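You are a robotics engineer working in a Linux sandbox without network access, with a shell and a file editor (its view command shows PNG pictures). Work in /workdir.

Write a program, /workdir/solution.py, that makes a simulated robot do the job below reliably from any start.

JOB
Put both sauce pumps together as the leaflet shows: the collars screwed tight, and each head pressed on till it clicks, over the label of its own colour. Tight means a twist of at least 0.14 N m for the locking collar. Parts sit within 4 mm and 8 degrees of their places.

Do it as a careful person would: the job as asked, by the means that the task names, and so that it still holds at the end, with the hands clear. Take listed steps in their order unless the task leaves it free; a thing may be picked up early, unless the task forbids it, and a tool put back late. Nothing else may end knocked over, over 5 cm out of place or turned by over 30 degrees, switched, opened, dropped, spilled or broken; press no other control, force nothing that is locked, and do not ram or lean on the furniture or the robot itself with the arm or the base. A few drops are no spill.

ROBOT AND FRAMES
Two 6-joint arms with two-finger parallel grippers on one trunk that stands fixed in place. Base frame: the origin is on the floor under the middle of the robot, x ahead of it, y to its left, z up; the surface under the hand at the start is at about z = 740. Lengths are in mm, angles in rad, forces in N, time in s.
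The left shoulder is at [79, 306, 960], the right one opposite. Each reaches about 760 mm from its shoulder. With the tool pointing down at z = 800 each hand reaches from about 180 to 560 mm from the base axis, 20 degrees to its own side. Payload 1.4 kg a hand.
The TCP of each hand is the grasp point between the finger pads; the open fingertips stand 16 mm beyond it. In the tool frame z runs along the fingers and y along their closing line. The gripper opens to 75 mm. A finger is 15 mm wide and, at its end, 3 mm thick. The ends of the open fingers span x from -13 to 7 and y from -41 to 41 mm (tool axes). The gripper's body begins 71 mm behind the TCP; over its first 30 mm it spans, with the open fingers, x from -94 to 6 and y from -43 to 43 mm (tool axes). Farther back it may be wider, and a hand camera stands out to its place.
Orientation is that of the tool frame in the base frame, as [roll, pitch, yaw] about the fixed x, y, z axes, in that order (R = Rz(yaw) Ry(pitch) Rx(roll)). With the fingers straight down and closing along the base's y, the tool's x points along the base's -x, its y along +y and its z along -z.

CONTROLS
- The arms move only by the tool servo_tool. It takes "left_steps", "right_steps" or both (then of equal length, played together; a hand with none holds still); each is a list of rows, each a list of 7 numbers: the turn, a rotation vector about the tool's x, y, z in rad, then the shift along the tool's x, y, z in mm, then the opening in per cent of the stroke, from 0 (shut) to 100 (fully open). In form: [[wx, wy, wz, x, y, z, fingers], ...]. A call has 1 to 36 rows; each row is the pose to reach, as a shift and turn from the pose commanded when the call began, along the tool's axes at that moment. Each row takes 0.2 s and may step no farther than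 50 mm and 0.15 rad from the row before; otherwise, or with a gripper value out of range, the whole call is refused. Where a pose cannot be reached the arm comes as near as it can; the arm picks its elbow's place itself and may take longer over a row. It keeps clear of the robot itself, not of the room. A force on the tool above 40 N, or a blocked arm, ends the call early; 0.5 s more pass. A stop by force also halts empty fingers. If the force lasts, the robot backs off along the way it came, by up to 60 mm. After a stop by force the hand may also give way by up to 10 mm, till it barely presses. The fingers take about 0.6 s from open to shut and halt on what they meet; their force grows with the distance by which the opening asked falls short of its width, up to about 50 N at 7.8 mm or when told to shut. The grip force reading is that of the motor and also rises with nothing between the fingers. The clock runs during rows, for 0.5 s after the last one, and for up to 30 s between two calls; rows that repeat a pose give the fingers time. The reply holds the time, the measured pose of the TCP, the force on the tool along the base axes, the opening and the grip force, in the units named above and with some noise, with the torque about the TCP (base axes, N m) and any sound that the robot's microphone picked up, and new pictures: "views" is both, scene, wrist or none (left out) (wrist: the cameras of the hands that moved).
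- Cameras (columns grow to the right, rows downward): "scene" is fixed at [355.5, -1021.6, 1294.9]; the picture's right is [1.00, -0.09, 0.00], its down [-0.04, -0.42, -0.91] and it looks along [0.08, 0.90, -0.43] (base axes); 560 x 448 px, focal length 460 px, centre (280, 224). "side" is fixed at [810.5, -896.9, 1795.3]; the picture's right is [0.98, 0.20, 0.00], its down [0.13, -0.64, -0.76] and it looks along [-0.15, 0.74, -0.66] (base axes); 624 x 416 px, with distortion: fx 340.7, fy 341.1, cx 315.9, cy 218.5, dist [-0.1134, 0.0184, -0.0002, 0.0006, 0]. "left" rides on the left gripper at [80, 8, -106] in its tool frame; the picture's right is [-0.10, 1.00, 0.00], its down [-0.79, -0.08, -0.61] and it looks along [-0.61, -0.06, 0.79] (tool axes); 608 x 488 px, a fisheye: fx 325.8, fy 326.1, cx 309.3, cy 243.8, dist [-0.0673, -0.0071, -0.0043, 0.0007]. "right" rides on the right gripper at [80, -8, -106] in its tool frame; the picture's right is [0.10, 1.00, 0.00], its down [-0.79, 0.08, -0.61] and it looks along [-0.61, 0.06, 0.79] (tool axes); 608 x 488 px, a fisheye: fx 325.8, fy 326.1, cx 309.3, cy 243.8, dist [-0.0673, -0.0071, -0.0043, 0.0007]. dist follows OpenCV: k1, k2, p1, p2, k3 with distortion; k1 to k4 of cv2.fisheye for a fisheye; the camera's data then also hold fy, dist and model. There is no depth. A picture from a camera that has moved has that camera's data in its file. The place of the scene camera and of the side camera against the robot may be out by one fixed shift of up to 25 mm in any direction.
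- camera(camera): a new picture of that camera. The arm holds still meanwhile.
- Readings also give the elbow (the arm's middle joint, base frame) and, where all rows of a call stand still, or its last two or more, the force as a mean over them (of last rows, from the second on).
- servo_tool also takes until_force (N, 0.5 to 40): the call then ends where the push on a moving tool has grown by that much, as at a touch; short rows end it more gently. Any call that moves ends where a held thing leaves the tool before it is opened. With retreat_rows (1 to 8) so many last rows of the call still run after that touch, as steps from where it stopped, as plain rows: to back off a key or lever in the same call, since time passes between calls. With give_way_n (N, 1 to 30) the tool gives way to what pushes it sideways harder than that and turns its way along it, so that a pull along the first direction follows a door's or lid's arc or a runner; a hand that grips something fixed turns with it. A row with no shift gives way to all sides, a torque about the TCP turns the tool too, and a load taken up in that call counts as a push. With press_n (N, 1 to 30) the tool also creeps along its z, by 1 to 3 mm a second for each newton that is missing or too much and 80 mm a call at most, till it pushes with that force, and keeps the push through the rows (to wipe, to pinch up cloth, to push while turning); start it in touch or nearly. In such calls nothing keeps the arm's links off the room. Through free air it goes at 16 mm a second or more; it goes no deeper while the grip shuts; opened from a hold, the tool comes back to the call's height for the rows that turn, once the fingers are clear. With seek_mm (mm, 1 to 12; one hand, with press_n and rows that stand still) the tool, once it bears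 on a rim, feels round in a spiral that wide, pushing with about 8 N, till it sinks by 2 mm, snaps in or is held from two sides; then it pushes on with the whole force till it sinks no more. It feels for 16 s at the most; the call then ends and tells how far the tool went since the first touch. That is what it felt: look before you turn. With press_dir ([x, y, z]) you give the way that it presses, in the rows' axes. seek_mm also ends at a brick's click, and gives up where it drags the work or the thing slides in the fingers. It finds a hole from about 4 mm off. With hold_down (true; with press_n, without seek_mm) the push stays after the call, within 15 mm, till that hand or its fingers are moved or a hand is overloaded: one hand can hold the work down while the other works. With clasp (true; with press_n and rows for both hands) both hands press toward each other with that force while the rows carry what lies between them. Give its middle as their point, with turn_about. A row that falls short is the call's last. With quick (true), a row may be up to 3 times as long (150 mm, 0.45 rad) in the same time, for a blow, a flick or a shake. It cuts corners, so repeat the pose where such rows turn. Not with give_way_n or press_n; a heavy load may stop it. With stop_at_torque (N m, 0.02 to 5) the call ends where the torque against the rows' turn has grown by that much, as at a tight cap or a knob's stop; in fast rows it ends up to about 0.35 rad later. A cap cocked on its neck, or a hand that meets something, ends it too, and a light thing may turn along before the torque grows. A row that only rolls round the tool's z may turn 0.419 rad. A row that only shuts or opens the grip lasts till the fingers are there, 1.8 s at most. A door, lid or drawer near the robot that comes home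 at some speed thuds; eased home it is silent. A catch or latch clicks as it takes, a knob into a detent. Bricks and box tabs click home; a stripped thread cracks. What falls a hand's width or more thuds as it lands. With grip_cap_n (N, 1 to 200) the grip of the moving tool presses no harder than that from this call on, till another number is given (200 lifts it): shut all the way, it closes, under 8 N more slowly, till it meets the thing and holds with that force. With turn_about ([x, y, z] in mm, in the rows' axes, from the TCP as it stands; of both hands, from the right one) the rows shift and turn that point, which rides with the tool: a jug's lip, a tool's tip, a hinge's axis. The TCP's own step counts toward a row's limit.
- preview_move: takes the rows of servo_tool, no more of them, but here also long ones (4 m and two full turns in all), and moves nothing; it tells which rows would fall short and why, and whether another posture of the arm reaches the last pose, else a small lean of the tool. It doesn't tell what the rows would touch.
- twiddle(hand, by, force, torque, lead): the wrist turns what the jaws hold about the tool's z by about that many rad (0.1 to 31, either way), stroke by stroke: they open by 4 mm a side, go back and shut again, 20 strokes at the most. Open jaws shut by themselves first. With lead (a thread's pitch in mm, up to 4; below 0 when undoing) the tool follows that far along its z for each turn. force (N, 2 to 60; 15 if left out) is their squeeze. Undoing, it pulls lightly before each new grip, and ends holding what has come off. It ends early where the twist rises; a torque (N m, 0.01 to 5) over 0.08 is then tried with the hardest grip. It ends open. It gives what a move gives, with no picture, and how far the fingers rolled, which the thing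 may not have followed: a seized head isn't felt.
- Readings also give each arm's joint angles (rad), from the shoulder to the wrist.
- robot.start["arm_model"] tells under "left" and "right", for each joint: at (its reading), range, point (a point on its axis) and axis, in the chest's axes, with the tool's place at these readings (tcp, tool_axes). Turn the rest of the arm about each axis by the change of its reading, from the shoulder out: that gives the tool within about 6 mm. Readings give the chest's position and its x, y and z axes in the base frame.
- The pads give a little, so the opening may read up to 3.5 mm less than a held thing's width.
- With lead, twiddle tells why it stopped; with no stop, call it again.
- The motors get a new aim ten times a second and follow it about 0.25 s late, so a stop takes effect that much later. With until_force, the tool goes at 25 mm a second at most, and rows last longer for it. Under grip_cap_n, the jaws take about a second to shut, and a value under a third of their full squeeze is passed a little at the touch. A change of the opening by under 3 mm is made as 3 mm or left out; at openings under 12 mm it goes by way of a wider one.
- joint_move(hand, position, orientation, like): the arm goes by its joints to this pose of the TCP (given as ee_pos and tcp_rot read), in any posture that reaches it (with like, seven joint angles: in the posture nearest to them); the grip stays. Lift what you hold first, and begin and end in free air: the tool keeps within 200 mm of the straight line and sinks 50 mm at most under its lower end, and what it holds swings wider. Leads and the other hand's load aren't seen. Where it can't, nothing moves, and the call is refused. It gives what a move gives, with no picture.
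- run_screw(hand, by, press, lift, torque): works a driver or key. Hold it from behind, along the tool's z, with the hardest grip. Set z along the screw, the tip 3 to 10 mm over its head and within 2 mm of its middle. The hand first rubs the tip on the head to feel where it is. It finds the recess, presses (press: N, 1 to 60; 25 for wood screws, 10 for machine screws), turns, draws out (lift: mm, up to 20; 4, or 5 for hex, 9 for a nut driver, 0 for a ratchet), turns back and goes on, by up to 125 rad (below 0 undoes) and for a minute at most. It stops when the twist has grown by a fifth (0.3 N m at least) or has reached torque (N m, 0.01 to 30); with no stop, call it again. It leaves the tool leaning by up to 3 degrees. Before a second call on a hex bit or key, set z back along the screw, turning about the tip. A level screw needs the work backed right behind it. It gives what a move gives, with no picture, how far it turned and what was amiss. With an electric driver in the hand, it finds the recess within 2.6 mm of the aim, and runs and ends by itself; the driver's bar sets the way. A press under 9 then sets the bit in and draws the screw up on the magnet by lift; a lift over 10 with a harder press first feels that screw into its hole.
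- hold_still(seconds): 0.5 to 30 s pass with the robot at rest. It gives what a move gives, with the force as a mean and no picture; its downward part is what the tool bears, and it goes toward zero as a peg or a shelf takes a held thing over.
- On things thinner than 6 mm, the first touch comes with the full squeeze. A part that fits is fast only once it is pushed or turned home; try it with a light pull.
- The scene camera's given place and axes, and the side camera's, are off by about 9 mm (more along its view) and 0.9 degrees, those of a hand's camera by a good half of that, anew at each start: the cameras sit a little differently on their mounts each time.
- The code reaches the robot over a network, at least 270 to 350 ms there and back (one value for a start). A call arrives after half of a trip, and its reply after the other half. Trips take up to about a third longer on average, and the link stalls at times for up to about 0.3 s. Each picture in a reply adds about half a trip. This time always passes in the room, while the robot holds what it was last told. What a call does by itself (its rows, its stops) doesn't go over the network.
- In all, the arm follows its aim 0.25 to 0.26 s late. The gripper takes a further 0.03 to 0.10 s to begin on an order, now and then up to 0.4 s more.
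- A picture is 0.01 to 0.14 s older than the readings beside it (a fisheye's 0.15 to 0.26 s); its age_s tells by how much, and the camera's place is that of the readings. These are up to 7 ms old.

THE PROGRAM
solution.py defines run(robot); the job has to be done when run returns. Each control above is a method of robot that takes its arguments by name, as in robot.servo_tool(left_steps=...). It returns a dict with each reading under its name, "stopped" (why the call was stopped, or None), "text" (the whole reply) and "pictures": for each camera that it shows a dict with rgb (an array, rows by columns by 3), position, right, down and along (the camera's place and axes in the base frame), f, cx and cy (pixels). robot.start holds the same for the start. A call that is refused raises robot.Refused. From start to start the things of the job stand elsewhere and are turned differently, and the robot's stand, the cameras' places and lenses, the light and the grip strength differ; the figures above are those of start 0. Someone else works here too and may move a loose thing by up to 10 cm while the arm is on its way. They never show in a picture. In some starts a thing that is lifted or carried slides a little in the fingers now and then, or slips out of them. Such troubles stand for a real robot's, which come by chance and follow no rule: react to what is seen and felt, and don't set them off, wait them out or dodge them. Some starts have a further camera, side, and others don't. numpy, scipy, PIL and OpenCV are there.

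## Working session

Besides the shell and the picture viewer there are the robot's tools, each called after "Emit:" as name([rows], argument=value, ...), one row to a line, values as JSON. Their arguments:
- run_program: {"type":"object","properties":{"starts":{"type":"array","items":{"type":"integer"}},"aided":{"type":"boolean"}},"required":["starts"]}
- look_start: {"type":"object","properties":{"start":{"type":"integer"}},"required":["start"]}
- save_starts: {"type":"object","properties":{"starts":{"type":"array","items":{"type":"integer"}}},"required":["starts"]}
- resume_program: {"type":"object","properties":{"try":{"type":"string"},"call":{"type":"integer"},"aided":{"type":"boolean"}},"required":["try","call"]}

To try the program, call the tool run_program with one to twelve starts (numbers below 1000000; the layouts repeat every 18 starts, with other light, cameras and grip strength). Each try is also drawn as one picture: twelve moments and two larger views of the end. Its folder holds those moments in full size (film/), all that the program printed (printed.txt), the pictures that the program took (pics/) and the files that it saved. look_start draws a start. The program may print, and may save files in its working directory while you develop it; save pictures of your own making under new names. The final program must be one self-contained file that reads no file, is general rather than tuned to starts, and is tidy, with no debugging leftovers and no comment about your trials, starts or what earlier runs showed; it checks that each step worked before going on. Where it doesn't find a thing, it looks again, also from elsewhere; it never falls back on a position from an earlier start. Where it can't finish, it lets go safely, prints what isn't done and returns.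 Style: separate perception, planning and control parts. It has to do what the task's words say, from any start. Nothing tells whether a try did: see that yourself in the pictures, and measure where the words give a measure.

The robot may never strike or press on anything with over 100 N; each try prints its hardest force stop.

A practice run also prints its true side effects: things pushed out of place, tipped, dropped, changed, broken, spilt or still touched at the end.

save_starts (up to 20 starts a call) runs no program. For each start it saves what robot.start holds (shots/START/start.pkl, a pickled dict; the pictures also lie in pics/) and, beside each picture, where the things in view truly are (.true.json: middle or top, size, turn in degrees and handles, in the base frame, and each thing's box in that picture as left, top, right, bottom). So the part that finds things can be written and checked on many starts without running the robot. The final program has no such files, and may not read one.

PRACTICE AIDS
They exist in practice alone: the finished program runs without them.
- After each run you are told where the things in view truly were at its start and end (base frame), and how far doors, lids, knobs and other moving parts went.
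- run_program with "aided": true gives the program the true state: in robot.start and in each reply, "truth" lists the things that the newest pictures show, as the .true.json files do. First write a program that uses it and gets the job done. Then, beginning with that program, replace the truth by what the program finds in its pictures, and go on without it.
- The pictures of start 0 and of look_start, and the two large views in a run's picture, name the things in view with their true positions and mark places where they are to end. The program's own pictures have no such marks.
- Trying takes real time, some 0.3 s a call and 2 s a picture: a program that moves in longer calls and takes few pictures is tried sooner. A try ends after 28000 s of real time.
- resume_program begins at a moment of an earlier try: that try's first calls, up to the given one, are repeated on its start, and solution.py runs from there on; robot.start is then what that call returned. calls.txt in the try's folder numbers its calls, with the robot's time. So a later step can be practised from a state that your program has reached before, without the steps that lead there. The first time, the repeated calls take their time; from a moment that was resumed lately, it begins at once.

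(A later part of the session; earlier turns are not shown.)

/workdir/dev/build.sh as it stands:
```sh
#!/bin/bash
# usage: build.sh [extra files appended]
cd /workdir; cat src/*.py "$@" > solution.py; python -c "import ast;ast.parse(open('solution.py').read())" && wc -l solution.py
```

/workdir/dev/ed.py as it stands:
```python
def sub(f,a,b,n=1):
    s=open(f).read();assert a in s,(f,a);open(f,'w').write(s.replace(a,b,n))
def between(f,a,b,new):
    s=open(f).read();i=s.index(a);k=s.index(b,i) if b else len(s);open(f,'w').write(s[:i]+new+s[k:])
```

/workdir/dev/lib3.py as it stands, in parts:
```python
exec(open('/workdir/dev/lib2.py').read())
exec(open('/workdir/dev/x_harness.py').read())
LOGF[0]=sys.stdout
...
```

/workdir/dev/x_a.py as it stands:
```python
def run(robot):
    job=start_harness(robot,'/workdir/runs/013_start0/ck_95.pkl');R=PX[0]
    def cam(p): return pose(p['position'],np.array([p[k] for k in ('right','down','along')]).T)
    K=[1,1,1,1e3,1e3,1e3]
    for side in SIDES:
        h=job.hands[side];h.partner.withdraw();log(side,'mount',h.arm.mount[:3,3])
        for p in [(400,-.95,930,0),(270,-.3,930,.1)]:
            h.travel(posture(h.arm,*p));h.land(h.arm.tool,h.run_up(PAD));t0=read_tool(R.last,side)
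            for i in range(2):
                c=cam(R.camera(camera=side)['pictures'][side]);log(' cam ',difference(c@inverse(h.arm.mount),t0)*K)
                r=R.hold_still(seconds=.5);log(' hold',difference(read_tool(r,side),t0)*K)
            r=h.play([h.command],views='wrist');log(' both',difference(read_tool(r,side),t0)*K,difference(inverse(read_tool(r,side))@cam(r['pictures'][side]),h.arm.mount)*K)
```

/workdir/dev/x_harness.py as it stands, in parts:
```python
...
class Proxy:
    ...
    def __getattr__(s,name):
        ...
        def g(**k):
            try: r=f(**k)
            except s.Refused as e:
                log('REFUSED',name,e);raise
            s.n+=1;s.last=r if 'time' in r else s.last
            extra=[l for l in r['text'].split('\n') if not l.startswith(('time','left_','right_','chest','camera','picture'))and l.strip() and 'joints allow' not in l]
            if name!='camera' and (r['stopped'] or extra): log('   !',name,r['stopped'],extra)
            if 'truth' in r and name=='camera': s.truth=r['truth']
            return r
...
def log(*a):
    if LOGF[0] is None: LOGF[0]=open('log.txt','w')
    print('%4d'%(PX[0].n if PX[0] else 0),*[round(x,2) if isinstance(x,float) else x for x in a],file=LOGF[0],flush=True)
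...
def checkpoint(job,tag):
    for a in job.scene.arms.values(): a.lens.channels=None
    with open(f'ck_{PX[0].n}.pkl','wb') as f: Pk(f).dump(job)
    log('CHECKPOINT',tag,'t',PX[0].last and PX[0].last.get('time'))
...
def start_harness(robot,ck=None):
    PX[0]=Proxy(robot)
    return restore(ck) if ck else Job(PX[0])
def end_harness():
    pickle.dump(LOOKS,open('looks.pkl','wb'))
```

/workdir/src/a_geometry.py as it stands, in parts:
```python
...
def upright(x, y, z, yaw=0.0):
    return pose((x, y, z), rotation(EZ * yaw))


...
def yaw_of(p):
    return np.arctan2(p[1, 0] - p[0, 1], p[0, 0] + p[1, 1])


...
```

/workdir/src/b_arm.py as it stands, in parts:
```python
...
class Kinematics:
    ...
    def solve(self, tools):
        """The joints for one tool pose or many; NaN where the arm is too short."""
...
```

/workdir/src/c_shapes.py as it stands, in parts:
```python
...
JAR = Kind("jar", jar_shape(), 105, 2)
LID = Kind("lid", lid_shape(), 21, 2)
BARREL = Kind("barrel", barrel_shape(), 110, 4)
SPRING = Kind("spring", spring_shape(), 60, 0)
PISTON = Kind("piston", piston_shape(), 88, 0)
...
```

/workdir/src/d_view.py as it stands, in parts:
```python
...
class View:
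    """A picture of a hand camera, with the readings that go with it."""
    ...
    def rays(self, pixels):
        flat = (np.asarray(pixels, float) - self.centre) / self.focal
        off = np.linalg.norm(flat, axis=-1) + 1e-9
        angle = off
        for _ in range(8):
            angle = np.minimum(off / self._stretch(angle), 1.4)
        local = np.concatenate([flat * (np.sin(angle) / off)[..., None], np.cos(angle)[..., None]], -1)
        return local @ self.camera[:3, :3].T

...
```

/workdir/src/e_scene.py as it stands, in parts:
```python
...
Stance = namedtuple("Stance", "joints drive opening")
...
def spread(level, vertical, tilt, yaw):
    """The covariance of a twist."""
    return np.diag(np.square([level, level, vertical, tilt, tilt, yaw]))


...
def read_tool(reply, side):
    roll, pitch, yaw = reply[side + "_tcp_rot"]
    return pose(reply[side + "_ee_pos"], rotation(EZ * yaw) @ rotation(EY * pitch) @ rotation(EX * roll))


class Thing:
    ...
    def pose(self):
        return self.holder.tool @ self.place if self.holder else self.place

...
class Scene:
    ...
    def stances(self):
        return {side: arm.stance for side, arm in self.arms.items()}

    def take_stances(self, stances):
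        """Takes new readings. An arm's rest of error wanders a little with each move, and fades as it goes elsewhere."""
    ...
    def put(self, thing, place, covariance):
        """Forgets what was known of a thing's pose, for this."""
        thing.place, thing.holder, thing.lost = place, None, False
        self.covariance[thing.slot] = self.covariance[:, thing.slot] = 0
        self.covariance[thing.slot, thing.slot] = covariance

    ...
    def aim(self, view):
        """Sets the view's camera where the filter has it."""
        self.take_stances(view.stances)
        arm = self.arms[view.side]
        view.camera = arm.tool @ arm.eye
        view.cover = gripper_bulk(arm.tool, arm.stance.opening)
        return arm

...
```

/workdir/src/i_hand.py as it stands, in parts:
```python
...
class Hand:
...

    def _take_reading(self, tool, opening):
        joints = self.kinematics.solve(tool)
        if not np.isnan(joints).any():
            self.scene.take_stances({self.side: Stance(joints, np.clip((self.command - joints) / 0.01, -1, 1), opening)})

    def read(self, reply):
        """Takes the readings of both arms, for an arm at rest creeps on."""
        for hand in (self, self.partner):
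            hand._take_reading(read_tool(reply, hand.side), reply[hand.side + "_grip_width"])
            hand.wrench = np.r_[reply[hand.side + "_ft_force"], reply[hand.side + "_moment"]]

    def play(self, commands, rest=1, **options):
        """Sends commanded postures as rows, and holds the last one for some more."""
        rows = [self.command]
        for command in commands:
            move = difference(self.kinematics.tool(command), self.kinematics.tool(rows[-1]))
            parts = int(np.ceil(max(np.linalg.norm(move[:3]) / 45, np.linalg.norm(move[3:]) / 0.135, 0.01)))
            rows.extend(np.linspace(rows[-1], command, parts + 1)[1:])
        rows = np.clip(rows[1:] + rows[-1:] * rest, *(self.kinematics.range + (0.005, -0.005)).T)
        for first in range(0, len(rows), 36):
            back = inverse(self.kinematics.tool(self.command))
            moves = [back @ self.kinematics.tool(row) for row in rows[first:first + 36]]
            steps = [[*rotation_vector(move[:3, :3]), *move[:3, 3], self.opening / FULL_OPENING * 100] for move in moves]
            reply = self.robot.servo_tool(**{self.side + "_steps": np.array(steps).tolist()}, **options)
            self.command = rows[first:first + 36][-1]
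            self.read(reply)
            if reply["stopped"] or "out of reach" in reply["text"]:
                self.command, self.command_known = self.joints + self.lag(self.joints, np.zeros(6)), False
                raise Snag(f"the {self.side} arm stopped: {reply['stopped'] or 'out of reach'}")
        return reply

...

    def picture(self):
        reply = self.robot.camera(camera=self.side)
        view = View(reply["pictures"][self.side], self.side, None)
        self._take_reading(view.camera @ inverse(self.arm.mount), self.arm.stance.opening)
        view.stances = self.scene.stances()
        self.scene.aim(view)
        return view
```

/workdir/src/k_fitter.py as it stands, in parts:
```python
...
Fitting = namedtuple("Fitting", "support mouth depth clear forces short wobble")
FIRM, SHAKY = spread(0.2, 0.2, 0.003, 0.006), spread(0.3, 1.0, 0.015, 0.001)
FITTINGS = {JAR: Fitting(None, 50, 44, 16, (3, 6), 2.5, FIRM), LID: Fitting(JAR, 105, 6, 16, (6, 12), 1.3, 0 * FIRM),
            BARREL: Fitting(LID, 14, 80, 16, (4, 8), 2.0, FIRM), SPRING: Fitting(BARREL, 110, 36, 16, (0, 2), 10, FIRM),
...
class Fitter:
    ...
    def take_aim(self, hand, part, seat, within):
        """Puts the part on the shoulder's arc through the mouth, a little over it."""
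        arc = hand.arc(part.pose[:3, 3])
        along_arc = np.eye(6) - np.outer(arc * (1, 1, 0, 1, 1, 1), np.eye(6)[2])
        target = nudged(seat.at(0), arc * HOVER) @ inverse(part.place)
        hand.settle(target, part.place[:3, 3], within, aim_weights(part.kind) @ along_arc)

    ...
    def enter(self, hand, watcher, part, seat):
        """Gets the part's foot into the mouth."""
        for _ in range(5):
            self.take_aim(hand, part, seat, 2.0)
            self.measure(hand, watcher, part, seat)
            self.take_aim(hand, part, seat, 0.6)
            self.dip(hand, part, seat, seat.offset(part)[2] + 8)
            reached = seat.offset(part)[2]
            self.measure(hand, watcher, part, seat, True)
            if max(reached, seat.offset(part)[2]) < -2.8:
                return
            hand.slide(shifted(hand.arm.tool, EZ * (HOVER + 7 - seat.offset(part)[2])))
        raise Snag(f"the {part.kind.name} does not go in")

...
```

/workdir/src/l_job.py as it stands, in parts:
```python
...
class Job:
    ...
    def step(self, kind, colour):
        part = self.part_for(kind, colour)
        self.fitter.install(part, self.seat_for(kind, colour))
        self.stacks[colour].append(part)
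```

```bash
cd /workdir && export OMP_NUM_THREADS=1 OPENBLAS_NUM_THREADS=1 && python - <<'EOF'
exec(open('dev/ed.py').read())
f='src/i_hand.py'
between(f,"    def _take_reading","    def play(",'''    def read(self, reply):
        """Takes the readings of both arms, for an arm at rest creeps on."""
        for hand in (self, self.partner):
            joints = hand.kinematics.solve(read_tool(reply, hand.side))
            if not np.isnan(joints).any():
                drive = np.clip((hand.command - joints) / 0.01, -1, 1)
                self.scene.take_stances({hand.side: Stance(joints, drive, reply[hand.side + "_grip_width"])})
            hand.wrench = np.r_[reply[hand.side + "_ft_force"], reply[hand.side + "_moment"]]

''')
between(f,"    def picture(self)",None,'''    def picture(self):
        reply = self.play([], views="wrist")
        view = View(reply["pictures"][self.side], self.side, self.scene.stances())
        self.scene.aim(view)
        return view
''')
sub('dev/x_harness.py',"if 'truth' in r and name=='camera'","if 'truth' in r and r.get('pictures')")
open('dev/x_a.py','w').write('''def run(robot):
    job=start_harness(robot,'/workdir/runs/013_start0/ck_95.pkl')
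    for c,st in job.stacks.items():
        j=st[0];job.scene.put(j,upright(*j.pose[:2,3],746,yaw_of(j.pose)),spread(.6,.1,.001,.01))
    try:
        for kind in (LID,BARREL,SPRING,PISTON):
            for c in ('yellow','red'):
                job.step(kind,c);checkpoint(job,kind.name+c)
    except Exception:
        log(traceback.format_exc());checkpoint(job,'fail')
    end_harness()
''')
EOF
dev/build.sh dev/x_harness.py dev/x_a.py
```

```text
2205 solution.py
```

Emit:
resume_program(try="013_start0", call=95, aided=true)

```text
start 0: the program ran to its end; ended at 369 s after 71 calls; force stops 0; side effects: pumps lid mustard is still touched; picture: runs/026_start0/film.png
truly, at the start (base frame, mm): sauce pump stand middle [361.0, -27.0, 765.0], turned -18.0 degrees; sauce jar middle [498.0, 384.0, 796.0], turned -98.0 degrees; jar lid middle [350.0, 403.0, 754.0], turned -98.0 degrees; pump barrel middle [502.0, 300.0, 799.0], turned -98.0 degrees; pump spring middle [453.0, 233.0, 774.0], turned -98.0 degrees; pump piston middle [408.0, 313.0, 788.0], turned -98.0 degrees; sauce jar middle [506.0, -378.0, 796.0], turned 88.0 degrees; jar lid middle [336.0, -351.0, 754.0], turned 16.0 degrees; pump barrel middle [299.0, -495.0, 795.0], turned 175.0 degrees; pump spring middle [463.0, -240.0, 774.0], turned -90.0 degrees; pump piston middle [408.0, -313.0, 788.0], turned -90.0 degrees; locking collar middle [364.0, 250.0, 752.0], turned -8.0 degrees; yellow pump head middle [384.0, -502.0, 754.0], turned 60.0 degrees; locking collar middle [373.0, -245.0, 752.0], turned 0.0 degrees; red pump head middle [295.0, 310.0, 758.0], turned -98.0 degrees; left sauce pump tray middle [405.0, 326.0, 749.0], turned -98.0 degrees
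truly, at the end (base frame, mm): sauce pump stand middle [361.0, -27.0, 765.0], turned -18.0 degrees; sauce jar middle [311.0, -10.0, 812.0], turned 161.0 degrees; jar lid middle [311.0, -10.0, 873.0], turned 161.0 degrees; pump barrel middle [502.0, 300.0, 799.0], turned -98.0 degrees; pump spring middle [453.0, 233.0, 774.0], turned -98.0 degrees; pump piston middle [408.0, 313.0, 788.0], turned -98.0 degrees; sauce jar middle [411.0, -44.0, 798.0], turned 162.0 degrees; jar lid middle [336.0, -351.0, 754.0], turned 16.0 degrees; pump barrel middle [299.0, -495.0, 795.0], turned 175.0 degrees; pump spring middle [463.0, -240.0, 774.0], turned -90.0 degrees; pump piston middle [408.0, -313.0, 788.0], turned -90.0 degrees; locking collar middle [364.0, 250.0, 752.0], turned -8.0 degrees; yellow pump head middle [384.0, -502.0, 754.0], turned 60.0 degrees; locking collar middle [373.0, -245.0, 752.0], turned 0.0 degrees; red pump head middle [295.0, 310.0, 758.0], turned -98.0 degrees; right sauce pump tray middle [403.0, -325.0, 749.0], turned -90.0 degrees
```

```bash
cd /workdir && cat > dev/lg.sh <<'EOF'
#!/bin/bash
grep -v "^ *[0-9]* *File\|~~~\|^      \|look\|bearings.*\] $" /workdir/runs/$1*/log.txt | sed -E 's/ +/ /g;s/\[ /[/g;s/ sd \[[^]]*\]//;s/measured off/m/;s/aimed off/a/' | cut -c1-${2:-150}
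EOF
chmod +x dev/lg.sh; dev/lg.sh 026 | head -120
```

```text
 95 PICK lid left at [350. 399. 744.] pitch -0 cost 0.7 h 7
 106 gripped 57.3 25.2 place [0.1 -0. 23.6] F [-1.2 0.2 -0.1] M [0.02 0.01 -0.03]
 112 m [-3.8 0.4 13.6] rot [0.5 0.2 0.4] supp z 746.0 tilt 0.0 | lid [308 -11 875] y162 t1 jar [312 -11 798] y162 t0
 114 a [-0.1 -3. 6.7] rot [-0.7 -0.5 -0.2] at mouth [-1.02 -1.4 ]
 116 m [-0.7 -3.1 7.3] rot [-0.8 -0.3 -0.2] supp z 746.0 tilt 0.1 | lid [311 -15 869] y161 t1 jar [312 -11 798] y162 t0
 121 a [0.1 -1. 5.4] rot [-0.9 -0.4 0. ] at mouth [-0.64 0.29]
 122 dipped 13.38 off [-0.9 -0.6 -0. ] rot [-0.1 -0. -0.1] at mouth [-0.89 -0.59] F [-1.6 3.2 4.3] M [-0.23 -0.03 -0.03]
 124 m [-0.6 -1.2 -0.2] rot [-0.3 0.1 -0.3] supp z 746.0 tilt 0.1 | lid [311 -13 861] y162 t0 jar [312 -12 799] y163 t0
 127 a [0.5 -1.2 6.1] rot [-0.7 -0.5 -0.1] at mouth [-0.3 0.24]
 129 m [0.1 -0.7 6.2] rot [-0.6 -0.5 -0.1] supp z 746.1 tilt 0.1 | lid [312 -13 868] y162 t1 jar [312 -12 798] y163 t0
 132 a [0.9 -1.2 7. ] rot [-1. -0.4 -0.1] at mouth [-0.1 0.48]
 133 dipped 15.04 off [-0.1 1. -1.7] rot [0.1 0.4 -0. ] at mouth [0.16 0.54] F [-1.2 0.8 3.6] M [0.05 0.02 0. ]
 135 m [0.1 0.7 -2.2] rot [0. 0.4 -0.1] supp z 746.1 tilt 0.2 | lid [312 -11 860] y162 t1 jar [312 -12 798] y163 t0
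 137 a [0.7 -3.5 7.7] rot [-1.2 -0.5 0.2] at mouth [-0.37 -1.63]
 139 m [1.3 -3.3 8.2] rot [-1.1 -0.5 0.2] supp z 746.1 tilt 0.2 | lid [313 -14 870] y162 t1 jar [311 -11 798] y163 t0
 143 a [1.4 -1.5 7.3] rot [-0.8 -0.5 0. ] at mouth [0.43 0.24]
 144 dipped 15.31 off [-0.2 0.4 0.1] rot [0.3 0.1 0. ] at mouth [-0.19 0.46] F [-2. 3.6 3.9] M [-0.1 -0.11 0.02]
 146 m [0.6 -1. -0.1] rot [-0.1 -0. -0.3] supp z 746.1 tilt 0.3 | lid [312 -12 862] y162 t0 jar [311 -11 799] y163 t0
 148 a [0.2 0.7 4.6] rot [-0.4 -0.2 0.1] at mouth [-0.43 1.84]
 150 m [0.3 0.8 5.1] rot [-0.3 -0.1 0.3] supp z 746.1 tilt 0.4 | lid [311 -10 867] y162 t0 jar [311 -11 798] y163 t0
 153 a [1.2 -1.4 7.3] rot [-0.9 -0.5 -0.1] at mouth [0.16 0.3 ]
 154 dipped 15.28 off [0.1 1. -1.9] rot [0.3 0.3 -0.2] at mouth [0.38 0.51] F [-0.7 0.7 1.9] M [0.02 0. 0.04]
 156 m [0.1 0.5 -2.3] rot [0.3 0.4 -0.3] supp z 746.1 tilt 0.4 | lid [311 -10 859] y162 t1 jar [311 -11 798] y163 t0
 158 a [1.3 -2. 7.9] rot [-0.9 -0.5 0. ] at mouth [0.24 -0.17]
 160 m [0.5 -2.5 8.5] rot [-1. -0.6 0.6] supp z 746.1 tilt 0.4 | lid [312 -13 870] y162 t1 jar [312 -10 798] y162 t0
 162 a [0.5 -1.8 6.6] rot [-0.8 -0.5 -0.3] at mouth [-0.43 -0.2 ]
 163 dipped 14.62 off [-1.2 0.2 -2. ] rot [0.4 0.2 -0.4] at mouth [-0.92 -0.31] F [-0.6 1.8 1.6] M [0. 0.05 -0.01]
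 165 m [-0.8 0.1 -2.7] rot [0.4 0.4 -0.3] supp z 746.1 tilt 0.4 | lid [311 -10 859] y161 t1 jar [312 -10 799] y162 t0
 166 Traceback (most recent call last):
 job.step(kind,c);checkpoint(job,kind.name+c)
 self.fitter.install(part, self.seat_for(kind, colour))
 hand, watcher, leg = self.set_in(part, seat)
 self.enter(hand, watcher, part, seat)
 raise Snag(f"the {part.kind.name} does not go in")
<run_path>.Snag: the lid does not go in

 166 CHECKPOINT fail t 368.8
```

```bash
cd /workdir && export OMP_NUM_THREADS=1 OPENBLAS_NUM_THREADS=1 && python - <<'EOF'
exec(open('dev/ed.py').read())
f='src/k_fitter.py'
sub(f,"Fitting(JAR, 105, 6, 16, (6, 12), 1.3, 0 * FIRM)","Fitting(JAR, 105, 6, 16, (6, 12, 20), 0.8, 0 * FIRM)")
sub(f,"< -2.8:","< -min(seat.depth / 5, 2.8):")
sub(f,"for _ in range(5):\n            self.take_aim(hand, part, seat, 2.0)","for _ in range(8):\n            self.take_aim(hand, part, seat, 2.0)")
EOF
dev/build.sh dev/x_harness.py dev/x_a.py
```

```text
2205 solution.py
```

Emit:
resume_program(try="013_start0", call=95, aided=true)

```text
start 0: the program ran to its end; ended at 965 s after 311 calls; force stops 0; side effects: none; picture: runs/027_start0/film.png
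truly, at the start (base frame, mm): sauce pump stand middle [361.0, -27.0, 765.0], turned -18.0 degrees; sauce jar middle [498.0, 384.0, 796.0], turned -98.0 degrees; jar lid middle [350.0, 403.0, 754.0], turned -98.0 degrees; pump barrel middle [502.0, 300.0, 799.0], turned -98.0 degrees; pump spring middle [453.0, 233.0, 774.0], turned -98.0 degrees; pump piston middle [408.0, 313.0, 788.0], turned -98.0 degrees; sauce jar middle [506.0, -378.0, 796.0], turned 88.0 degrees; jar lid middle [336.0, -351.0, 754.0], turned 16.0 degrees; pump barrel middle [299.0, -495.0, 795.0], turned 175.0 degrees; pump spring middle [463.0, -240.0, 774.0], turned -90.0 degrees; pump piston middle [408.0, -313.0, 788.0], turned -90.0 degrees; locking collar middle [364.0, 250.0, 752.0], turned -8.0 degrees; yellow pump head middle [384.0, -502.0, 754.0], turned 60.0 degrees; locking collar middle [373.0, -245.0, 752.0], turned 0.0 degrees; red pump head middle [295.0, 310.0, 758.0], turned -98.0 degrees; left sauce pump tray middle [405.0, 326.0, 749.0], turned -98.0 degrees
truly, at the end (base frame, mm): sauce pump stand middle [361.0, -27.0, 765.0], turned -18.0 degrees; sauce jar middle [312.0, -12.0, 798.0], turned 162.0 degrees; jar lid middle [312.0, -12.0, 855.0], turned 161.0 degrees; pump barrel middle [311.0, -11.0, 834.0], turned -109.0 degrees; pump piston middle [311.0, -11.0, 889.0], turned -149.0 degrees; sauce jar middle [411.0, -44.0, 798.0], turned 162.0 degrees; jar lid middle [411.0, -44.0, 855.0], turned 161.0 degrees; pump barrel middle [410.0, -45.0, 834.0], turned -109.0 degrees; pump spring middle [410.0, -44.0, 815.0], turned -63.0 degrees; pump piston middle [410.0, -45.0, 889.0], turned -49.0 degrees; locking collar middle [365.0, 250.0, 752.0], turned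 -8.0 degrees; yellow pump head middle [384.0, -502.0, 754.0], turned 60.0 degrees; locking collar middle [373.0, -245.0, 752.0], turned 0.0 degrees; red pump head middle [295.0, 310.0, 758.0], turned -98.0 degrees; left sauce pump tray middle [405.0, 325.0, 749.0], turned -98.0 degrees; right sauce pump tray middle [403.0, -325.0, 749.0], turned -90.0 degrees
```

```bash
cd /workdir && dev/lg.sh 027 | grep -v " a \[" | head -150
```

```text
 95 PICK lid left at [350. 399. 744.] pitch -0 cost 0.7 h 7
 106 gripped 57.3 24.6 place [0.2 -0. 23.7] F [-1.1 0.3 -0.1] M [0.02 0.01 -0.03]
 112 m [-3.1 -0.5 12.9] rot [0.2 0.2 0.6] supp z 746.0 tilt 0.0 | lid [309 -12 874] y162 t1 jar [312 -11 798] y162 t0
 115 m [-1.7 -2.1 5.9] rot [-0.9 -0.4 -0.2] supp z 746.0 tilt 0.1 | lid [311 -14 867] y161 t1 jar [312 -11 798] y162 t0
 119 dipped 14.37 off [-0.5 0.3 -1.9] rot [0.2 0.4 -0.1] at mouth [-0.22 -0.21] F [-1.3 2.6 3.2] M [0.01 -0.01 -0.01]
 121 m [-0. 0.4 -2.1] rot [0.2 0.4 0. ] supp z 746.1 tilt 0.1 | lid [312 -11 860] y161 t1 jar [312 -11 798] y162 t0
 122 lowered -6 ((0, 6),) off [-0.8 -0.2 -5.9] rot [0.2 -0.1 0. ] F [1.5 -1.7 9.1] M [-0.1 0.02 -0.04]
 124 m [-0.2 0.4 -6. ] rot [0. -0.1 0. ] supp z 746.1 tilt 0.2 | lid [312 -11 856] y161 t0 jar [312 -11 798] y162 t0
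 129 m [-0.2 0.8 -5.8] rot [0.5 0.2 -0.1] supp z 746.1 tilt 0.2 | lid [312 -11 856] y161 t0 jar [312 -11 798] y162 t0
 130 CHECKPOINT lidyellow t 280.3
 130 PICK lid right at [327. -359. 744.] pitch -0 cost 0.6 h 7
 141 gripped 57.3 24.1 place [-0.2 -0. 23.6] F [0.2 0.3 1.3] M [0. -0.02 0.02]
 148 m [-1.5 -1.9 10.5] rot [-1.1 0.9 -0.6] supp z 746.2 tilt 0.0 | lid [410 -45 872] y162 t1 jar [411 -44 798] y162 t0
 152 m [0.4 1.8 7.6] rot [1.6 -1.4 0.1] supp z 746.2 tilt 0.1 | lid [411 -42 869] y162 t3 jar [411 -44 798] y162 t0
 156 dipped 14.09 off [0.8 -0.1 -0.5] rot [0.2 0.1 -0.1] at mouth [0.9 0. ] F [-1.4 -0.8 3.7] M [-0.1 -0.05 0.03]
 158 m [0.8 -0.5 -0.7] rot [0.3 -0.4 0.1] supp z 746.2 tilt 0.1 | lid [413 -45 862] y162 t0 jar [411 -44 799] y162 t0
 162 m [1.7 0.7 7.5] rot [1. -0.8 0.2] supp z 746.2 tilt 0.1 | lid [413 -44 869] y162 t1 jar [411 -44 798] y162 t0
 167 dipped 14.38 off [-0.5 -0.6 -2.9] rot [0.2 0.2 0. ] at mouth [0.1 -0.09] F [-2.2 -1.4 1.8] M [-0.04 -0.01 -0.02]
 169 m [-0.6 -0.6 -2.9] rot [0.1 0.1 0.2] supp z 746.2 tilt 0.1 | lid [411 -45 859] y162 t0 jar [411 -44 798] y162 t0
 170 lowered -6 ((0, 6),) off [-0.6 0.1 -7.3] rot [0.1 0. 0. ] F [-0.6 0. 7.9] M [-0.09 -0.07 0.05]
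 172 m [-0.4 -0.5 -6.3] rot [0.1 0.2 0.2] supp z 746.2 tilt 0.1 | lid [411 -44 856] y161 t0 jar [411 -44 798] y162 t0
 177 m [-0.5 -0.3 -6.1] rot [0.2 0.3 0.5] supp z 746.2 tilt 0.1 | lid [411 -44 856] y161 t0 jar [411 -44 798] y162 t0
 178 CHECKPOINT lidred t 411.7
 178 PICK barrel left at [503. 293. 744.] pitch 20 cost 1.1 h 95
 189 gripped 25.3 30.2 place [35. -0. 108.1] F [-1.8 -0.3 0.1] M [-0.01 -0.02 -0.01]
 195 m [-6.1 3.4 11.9] rot [0.3 0.8 0.6] supp z 845.5 tilt 0.4 | bar [307 -8 925] y-108 t1 lid [312 -11 856] y161 t0
 199 m [-1.3 -0.5 4.7] rot [-0.7 -0.2 0.3] supp z 845.4 tilt 0.4 | bar [311 -11 918] y-108 t1 lid [312 -11 856] y161 t0
 203 dipped 13.96 off [-0.8 1.6 -6.2] rot [0.7 0.6 0.2] at mouth [0.2 0.1] F [-0.7 0.5 -1.3] M [0. -0.04 -0.02]
 205 m [-0.4 0.7 -6.9] rot [0.8 0.6 0.6] supp z 845.6 tilt 0.4 | bar [311 -11 906] y-108 t1 lid [311 -11 856] y161 t1
 206 lowered -68 (0,) off [0.3 0.5 -70. ] rot [0.3 -0.2 0.1] F [0.7 -0.1 -0.3] M [0.05 0. 0. ]
 208 m [-0.9 0.8 -70.5] rot [0.4 -0.2 -0.5] supp z 845.5 tilt 0.3 | bar [311 -10 843] y-109 t0 lid [312 -11 856] y161 t0
 209 lowered -80 ((0, 4),) off [-0.8 1.1 -80. ] rot [0.3 0. -0.1] F [0.2 0.7 8.7] M [-0.05 -0.04 -0.03]
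 211 m [-1.2 0.5 -80.2] rot [0.2 0.1 -0.2] supp z 845.5 tilt 0.1 | bar [311 -11 834] y-109 t0 lid [312 -12 855] y161 t0
 216 m [-1.4 0.4 -80.2] rot [0.3 0.2 -0.2] supp z 845.5 tilt 0.2 | bar [311 -11 834] y-109 t0 lid [312 -12 855] y161 t0
 217 CHECKPOINT barrelyellow t 507.5
 217 PICK barrel right at [289. -502. 740.] pitch 20 cost 1.1 h 95
 226 gripped 24.8 31.2 place [34.2 -0. 107.1] F [0.2 0. -0.1] M [0.05 -0.04 -0.01]
 232 m [-4.5 -2.9 8.7] rot [-1. 1.5 -1.6] supp z 845.4 tilt 0.1 | bar [408 -46 921] y-110 t2 lid [411 -44 856] y161 t0
 238 m [0.1 -0. 6. ] rot [0.2 -0.9 -0. ] supp z 845.4 tilt 0.0 | bar [410 -45 919] y-108 t1 lid [411 -44 856] y161 t0
 240 dipped 15.13 off [-1.7 -0.8 -9.7] rot [-0.4 0.7 0. ] at mouth [0.34 0.79] F [-0.1 -1.3 -1.8] M [0.03 -0.02 -0.03]
 242 m [-0.8 -0.4 -10.4] rot [-0.4 0.9 0.2] supp z 845.8 tilt 0.4 | bar [410 -46 903] y-108 t1 lid [411 -46 856] y161 t1
 243 lowered -68 (0,) off [-0.6 -0.2 -69.2] rot [0. 0.4 -0.2] F [0.1 0.7 -0.7] M [-0.01 0.05 -0.01]
 245 m [-0.2 -0.9 -69.8] rot [-0.2 -0.1 -0.4] supp z 845.5 tilt 0.2 | bar [410 -46 844] y-109 t0 lid [411 -45 855] y161 t0
 246 lowered -80 ((0, 4),) off [-0.4 0.2 -81.4] rot [-0.1 0. -0.2] F [-0.3 0.3 5.9] M [0.08 -0.12 -0.05]
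 248 m [-0.5 -0.6 -80.6] rot [-0.3 0.1 -0.2] supp z 845.4 tilt 0.1 | bar [410 -45 834] y-108 t0 lid [411 -45 855] y161 t0
 253 m [-0.7 -1.2 -80. ] rot [-0.7 0. -1.2] supp z 845.4 tilt 0.1 | bar [410 -45 834] y-109 t0 lid [411 -45 855] y161 t0
 254 CHECKPOINT barrelred t 600.0
 254 PICK spring left at [452. 226. 743.] pitch 10 cost 0.8 h 44
 262 gripped 17.2 11.5 place [7.1 0. 60.5] F [1. -0.2 5.5] M [0.04 0.02 -0.04]
 268 m [-4.7 2.2 16.3] rot [1.2 1.7 -0.1] supp z 779.4 tilt 0.4 | spr [307 -10 935] y-139 t2 bar [311 -11 834] y-109 t0
 271 m [1.2 -1.9 8.2] rot [-0.9 -0.6 0.4] supp z 779.3 tilt 0.3 | spr [312 -13 926] y-139 t1 bar [311 -11 834] y-109 t0
 277 dipped 12.79 off [-0.1 1.8 -7.4] rot [0.9 0.5 -0. ] at mouth [0.78 0.52] F [-1.5 0.5 0.2] M [-0.02 -0.03 -0.03]
 279 m [-1.3 0.6 -6.8] rot [0.9 0.8 0.1] supp z 779.2 tilt 0.3 | spr [311 -10 910] y-139 t1 bar [311 -11 834] y-109 t0
 280 lowered -24 (0,) off [-1.2 -0.4 -22.7] rot [-0. 0.3 -0.1] F [1.4 -2.2 1.3] M [0.01 0.07 -0.05]
 282 m [-1.4 -0.5 -22.4] rot [-0. 0.1 0. ] supp z 779.1 tilt 0.3 | spr [311 -11 894] y-139 t1 bar [311 -11 834] y-109 t0
 283 lowered -36 ((0, 0),) off [-1.2 -0.8 -36.3] rot [0.1 0.1 0.1] F [-0.2 0.5 1. ] M [0.03 0.03 0.05]
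 285 m [-1.6 -0.8 -36.8] rot [0. 0. 0.] supp z 779.1 tilt 0.2 | spr [311 -11 880] y-139 t1 bar [311 -11 834] y-109 t0
 290 m [0. 0.2 -104. ] rot [0. 0. 0.2] supp z 779.1 tilt 0.1 | spr [311 -10 815] y-145 t0 bar [311 -11 834] y-109 t0
 291 CHECKPOINT springyellow t 689.3
 291 PICK spring right at [455. -250. 743.] pitch 10 cost 0.7 h 44
 299 gripped 17.0 13.2 place [7.5 0. 59. ] F [-0.2 -1.2 4.7] M [0.02 0.07 0. ]
 305 m [-3.4 1.4 11.7] rot [-0.5 0.9 -0.3] supp z 779.4 tilt 0.2 | spr [408 -44 932] y-64 t3 bar [410 -45 834] y-109 t0
 310 m [0.7 -0.3 8.1] rot [0.4 -0.6 0.2] supp z 779.4 tilt 0.2 | spr [411 -45 927] y-64 t1 bar [410 -45 834] y-109 t0
 317 dipped 14.44 off [-1.3 -0.4 -7.9] rot [-0.5 0.9 -0. ] at mouth [-0.12 0.46] F [-1. -1.3 -0.2] M [0.02 0.04 0.01]
 319 m [-1.5 0.2 -7.7] rot [-0.3 0.9 0.2] supp z 779.3 tilt 0.2 | spr [409 -45 911] y-64 t3 bar [410 -45 834] y-109 t0
 320 lowered -24 (0,) off [-1. -0.3 -26.2] rot [-0.4 0.6 0.1] F [3.3 3.2 0.6] M [-0.02 0.08 0.01]
 322 m [-1. -0.1 -25.8] rot [-0.1 0.5 0.1] supp z 779.4 tilt 0.3 | spr [410 -45 893] y-64 t2 bar [410 -45 834] y-109 t0
 323 lowered -36 ((0, 0),) off [0.4 -0.3 -35. ] rot [-0.1 0. -0.1] F [3.6 2. -0.3] M [0. 0.06 0.04]
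 325 m [0.5 -0.7 -34.8] rot [-0.3 -0.1 0. ] supp z 779.4 tilt 0.4 | spr [411 -45 884] y-64 t2 bar [410 -45 834] y-109 t0
 330 m [0. -0.1 -104.1] rot [0. 0. -0.1] supp z 779.4 tilt 0.3 | spr [410 -45 815] y-63 t0 bar [410 -45 834] y-109 t0
 331 CHECKPOINT springred t 786.8
 331 PICK piston left at [408. 307. 744.] pitch 10 cost 0.9 h 60
 342 gripped 10.8 24.6 place [10.8 -0. 77. ] F [0.4 -0.7 0.9] M [-0.01 0.04 0.03]
 348 m [-2. 3.1 14.6] rot [0.8 0.8 0. ] supp z 779.1 tilt 0.2 | pis [309 -9 947] y-147 t1 bar [311 -11 834] y-109 t0
 351 m [-0.4 -0.7 8. ] rot [-0.7 -0.6 -0. ] supp z 778.9 tilt 0.1 | pis [310 -11 941] y-147 t2 bar [311 -11 834] y-109 t0
 356 dipped 14.88 off [-0.5 0.4 -3.5] rot [0.3 0.1 -0. ] at mouth [-0.08 -0.18] F [0.4 0.7 2.3] M [-0.02 -0.02 0.01]
 358 m [-0.2 0.3 -4.1] rot [0.3 0.2 -0. ] supp z 778.8 tilt 0.1 | pis [310 -11 929] y-148 t0 bar [311 -11 834] y-109 t0
 359 lowered -32 (0,) off [0.6 -0.1 -17.1] rot [-0.8 -0.8 -0.1] F [1.6 -0.5 5.2] M [0.1 0. 0. ]
 361 m [0.6 0.2 -17.7] rot [-0.8 -0.9 1.1] supp z 778.7 tilt 0.0 | pis [310 -10 915] y-148 t2 bar [311 -11 834] y-109 t0
 362 lowered -44 ((0, 2),) off [0.8 0.2 -37. ] rot [-0.4 -0.7 -0. ] F [0.7 -0.3 6.9] M [0.08 -0.02 0.02]
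 364 m [0.5 0. -37.1] rot [-0.3 -0.9 0. ] supp z 778.6 tilt 0.1 | pis [311 -10 896] y-149 t1 bar [311 -11 834] y-109 t0
 365 lowered -44 ((0, 6),) off [0.8 0.5 -43.9] rot [0.4 -0.2 0.1] F [-2.7 2.8 7. ] M [0.04 0.02 0.03]
 367 m [0.8 0.6 -43.9] rot [0.4 -0.4 -0. ] supp z 778.5 tilt 0.3 | pis [311 -11 889] y-149 t1 bar [311 -11 834] y-109 t0
 372 m [0.5 0.7 -43.8] rot [0.1 -0.2 -0.1] supp z 778.5 tilt 0.3 | pis [311 -11 889] y-149 t1 bar [311 -11 834] y-109 t0
 373 CHECKPOINT pistonyellow t 887.9
 373 PICK piston right at [400. -321. 744.] pitch 10 cost 0.8 h 60
 381 gripped 10.8 23.7 place [10.5 0. 74.1] F [0.4 -0.2 4.5] M [0.01 0.07 -0.03]
 387 m [-2.2 -1.2 14.3] rot [-0.5 0.3 0.4] supp z 779.4 tilt 0.1 | pis [407 -45 947] y-48 t1 bar [410 -45 834] y-109 t0
 390 m [-0.7 0.7 4.7] rot [0.4 -0.7 0.1] supp z 779.3 tilt 0.1 | pis [408 -44 938] y-49 t1 bar [410 -45 834] y-109 t0
 392 dipped 16.91 off [-0.3 -0. -5.1] rot [-0.1 0.4 0.1] at mouth [0.46 0.53] F [-0.9 -1.4 0.9] M [-0.01 -0.02 0.04]
 394 m [-0.1 -0.7 -5. ] rot [-0.5 0.1 0.5] supp z 779.2 tilt 0.1 | pis [409 -45 928] y-49 t1 bar [410 -45 834] y-109 t0
 395 lowered -32 (0,) off [0.9 -1.3 -25.8] rot [-0.2 -0.6 0.2] F [2.7 1.2 2.7] M [-0.06 0.03 0.02]
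 397 m [0.5 -1. -26.1] rot [-0.1 -0.6 0.1] supp z 779.0 tilt 0.1 | pis [409 -45 906] y-49 t0 bar [410 -45 834] y-109 t0
 398 lowered -44 ((0, 2),) off [0.7 -0.8 -44. ] rot [-0.1 -0.3 -0. ] F [0.5 -1.8 4. ] M [-0.07 0.01 -0.03]
 400 m [0.6 -0.9 -43.8] rot [-0.5 -0.4 -0.1] supp z 778.9 tilt 0.2 | pis [410 -45 889] y-49 t0 bar [409 -45 834] y-109 t0
 405 m [1.2 -1.6 -43.6] rot [-0.8 -0.7 -0.1] supp z 778.9 tilt 0.2 | pis [410 -45 889] y-49 t0 bar [410 -45 834] y-109 t0
 406 CHECKPOINT pistonred t 964.5
```

```bash
cd /workdir && ls && wc -l src/*.py && cat dev/build.sh dev/x_harness.py dev/x_a.py dev/lg.sh
```

```text
dev
pics
runs
shots
solution.py
src
start0
v
   176 src/a_geometry.py
   121 src/b_arm.py
   256 src/c_shapes.py
   221 src/d_view.py
   310 src/e_scene.py
   239 src/f_finder.py
   167 src/g_plan.py
   130 src/h_grips.py
   202 src/i_hand.py
    92 src/j_eyes.py
   167 src/k_fitter.py
    31 src/l_job.py
  2112 total
#!/bin/bash
# usage: build.sh [extra files appended]
cd /workdir; cat src/*.py "$@" > solution.py; python -c "import ast;ast.parse(open('solution.py').read())" && wc -l solution.py

# ---------------- dev harness ----------------
import pickle, io, os, time, traceback, glob
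np.set_printoptions(precision=2,suppress=True,linewidth=200)
ALLK={k.name:k for k in (STAND,*TRAYS.values(),JAR,LID,BARREL,SPRING,PISTON,COLLAR,*HEADS.values())}
class Proxy:
    def __init__(s,robot,n=0): s.robot=robot;s.n=n;s.start=robot.start;s.Refused=robot.Refused;s.last=None;s.truth={}
    def __getattr__(s,name):
        f=getattr(s.robot,name)
        def g(**k):
            try: r=f(**k)
            except s.Refused as e:
                log('REFUSED',name,e);raise
            s.n+=1;s.last=r if 'time' in r else s.last
            extra=[l for l in r['text'].split('\n') if not l.startswith(('time','left_','right_','chest','camera','picture'))and l.strip() and 'joints allow' not in l]
            if name!='camera' and (r['stopped'] or extra): log('   !',name,r['stopped'],extra)
            if 'truth' in r and r.get('pictures'): s.truth=r['truth']
            return r
        return g
PX=[None];LOGF=[None]
def log(*a):
    if LOGF[0] is None: LOGF[0]=open('log.txt','w')
    print('%4d'%(PX[0].n if PX[0] else 0),*[round(x,2) if isinstance(x,float) else x for x in a],file=LOGF[0],flush=True)
class Pk(pickle.Pickler):
    def persistent_id(s,o):
        if isinstance(o,Proxy): return ('robot',0)
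        if isinstance(o,Kind): return ('kind',o.name)
        if isinstance(o,type) and globals().get(o.__name__) is o and o.__module__==Scene.__module__: return ('cls',o.__name__)
class Upk(pickle.Unpickler):
    def persistent_load(s,p): return PX[0] if p[0]=='robot' else ALLK[p[1]] if p[0]=='kind' else globals()[p[1]]
def checkpoint(job,tag):
    for a in job.scene.arms.values(): a.lens.channels=None
    with open(f'ck_{PX[0].n}.pkl','wb') as f: Pk(f).dump(job)
    log('CHECKPOINT',tag,'t',PX[0].last and PX[0].last.get('time'))
def restore(path):
    PX[0].n=int(path.split('_')[-1][:-4]);job=Upk(open(path,'rb')).load()
    job.hands["left"].partner, job.hands["right"].partner = job.hands["right"], job.hands["left"]
    if not hasattr(job.eyes,'last_postures'): job.eyes.last_postures={h:h.joints for h in job.hands.values()}
    for a in job.scene.arms.values():
        if not hasattr(a,'abode'): a.abode=a.stance.joints
    for h in job.hands.values():
        if not hasattr(h,'travel_lag'): h.travel_lag,h.landing_lag=h.learnt_lag,np.zeros((2,6))
    for t in job.scene.things:
        if not hasattr(t,'freedom'): t.freedom=NUDGE
    return job
def wrapm(cls,name,after=None,before=None):
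    f=getattr(cls,name)
    def g(self,*a,**k):
        if before: before(self,*a,**k)
        r=f(self,*a,**k)
        if after: after(self,r,*a,**k)
        return r
    setattr(cls,name,g)
LOOKS=[]
def after_look(self,r,hand,*focus):
    v,F=r
    log('  look',hand.side[0],' '.join('%s%s:%.2f/%d'%('*' if t in focus else '',t.kind.name.replace(' ','')[:7],f.quality,f.extent) for t,f in F.items() if t in focus or f.extent>25 and f.quality<.5))
    LOOKS.append(dict(n=PX[0].n,side=v.side,camera=v.camera,lens=(v.focal,v.centre,v.distortion),things=[(t.kind.name,t.pose,t in focus,t.lost,t.holder and t.holder.side) for t in self.scene.things],
        tools={s:(a.tool,a.stance.opening) for s,a in self.scene.arms.items()}))
wrapm(Eyes,'look',after_look)
def rel(part,seat):
    d=difference(part.pose,seat.at(0));return 'off %s rot %s'%(d[:3].round(1),np.degrees(d[3:]).round(1))
def tru(part):
    c=[t for t in (PX[0].truth['things'] if isinstance(PX[0].truth,dict) else PX[0].truth) if part.kind.name.split()[-1] in t['name'] and 'centre' in t] if PX[0].truth else []
    if not c: return ''
    t=min(c,key=lambda t:np.linalg.norm(t['centre']-part.middle));return '%s %s y%.0f t%.0f'%(part.kind.name[:3],np.array(t['centre']).round().astype(int),t['yaw'],t['tilt'])
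def fz(hand): return 'F %s M %s'%(hand.wrench[:3].round(1),hand.wrench[3:].round(2))
wrapm(Fitter,'measure',lambda s,r,hand,w,part,seat,*a,**k:log(' measured',rel(part,seat),'sd',np.sqrt(np.diag(s.scene.doubt_between(part,seat.support,part.pose[:3,3]))).round(2),'supp z %.1f tilt %.1f'%(seat.support.pose[2,3],np.degrees(tilt_of(seat.support.pose))),'|',tru(part),tru(seat.support)))
wrapm(Fitter,'take_aim',lambda s,r,hand,part,seat,h,*a,**k:log(' aimed',rel(part,seat),'at mouth',(seat.offset(part)-hand.arc(part.pose[:3,3])[:3]*seat.offset(part)[2])[:2]))
wrapm(Fitter,'dip',lambda s,r,hand,part,seat,h,*a,**k:log(' dipped',h,rel(part,seat),'at mouth',(seat.offset(part)-hand.arc(part.pose[:3,3])[:3]*seat.offset(part)[2])[:2],fz(hand)))
wrapm(Fitter,'lower',lambda s,r,hand,part,seat,h,*a,**k:log(' lowered',h,a,rel(part,seat),fz(hand)))
wrapm(Fitter,'grip',lambda s,r,hand,part,hold:log(' gripped',hand.arm.stance.opening,PX[0].last[hand.side+'_grasp_force'],'place',part.place[:3,3].round(1),fz(hand)))
wrapm(Fitter,'pick_up',before=lambda s,part,leg:log('PICK',part.kind.name,leg.arm.side,'at',part.pose[:3,3].round(),'pitch %.0f cost %.1f h %.0f'%(-np.degrees(np.arcsin(leg.grip[2,0])),leg.cost,leg.hold.height)))
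wrapm(Scene,'take_bearings',lambda s,f,v,t:log('   bearings %.2f/%d'%(f.quality,f.extent),(f.twist*[1,1,1,1e3,1e3,1e3]).round(1),'ASTRAY' if s.covariance[s.arms[v.side].slot,s.arms[v.side].slot][30,30]>1.5 else ''))
def log_loosen(s,t,c):
    if np.array_equal(c,t.slack()): log('   SHIFTED',t.kind.name)
wrapm(Scene,'loosen',before=log_loosen)
def start_harness(robot,ck=None):
    PX[0]=Proxy(robot)
    return restore(ck) if ck else Job(PX[0])
def end_harness():
    pickle.dump(LOOKS,open('looks.pkl','wb'))
def run(robot):
    job=start_harness(robot,'/workdir/runs/013_start0/ck_95.pkl')
    for c,st in job.stacks.items():
        j=st[0];job.scene.put(j,upright(*j.pose[:2,3],746,yaw_of(j.pose)),spread(.6,.1,.001,.01))
    try:
        for kind in (LID,BARREL,SPRING,PISTON):
            for c in ('yellow','red'):
                job.step(kind,c);checkpoint(job,kind.name+c)
    except Exception:
        log(traceback.format_exc());checkpoint(job,'fail')
    end_harness()
#!/bin/bash
grep -v "^ *[0-9]* *File\|~~~\|^      \|look\|bearings.*\] $" /workdir/runs/$1*/log.txt | sed -E 's/ +/ /g;s/\[ /[/g;s/ sd \[[^]]*\]//;s/measured off/m/;s/aimed off/a/' | cut -c1-${2:-150}
```

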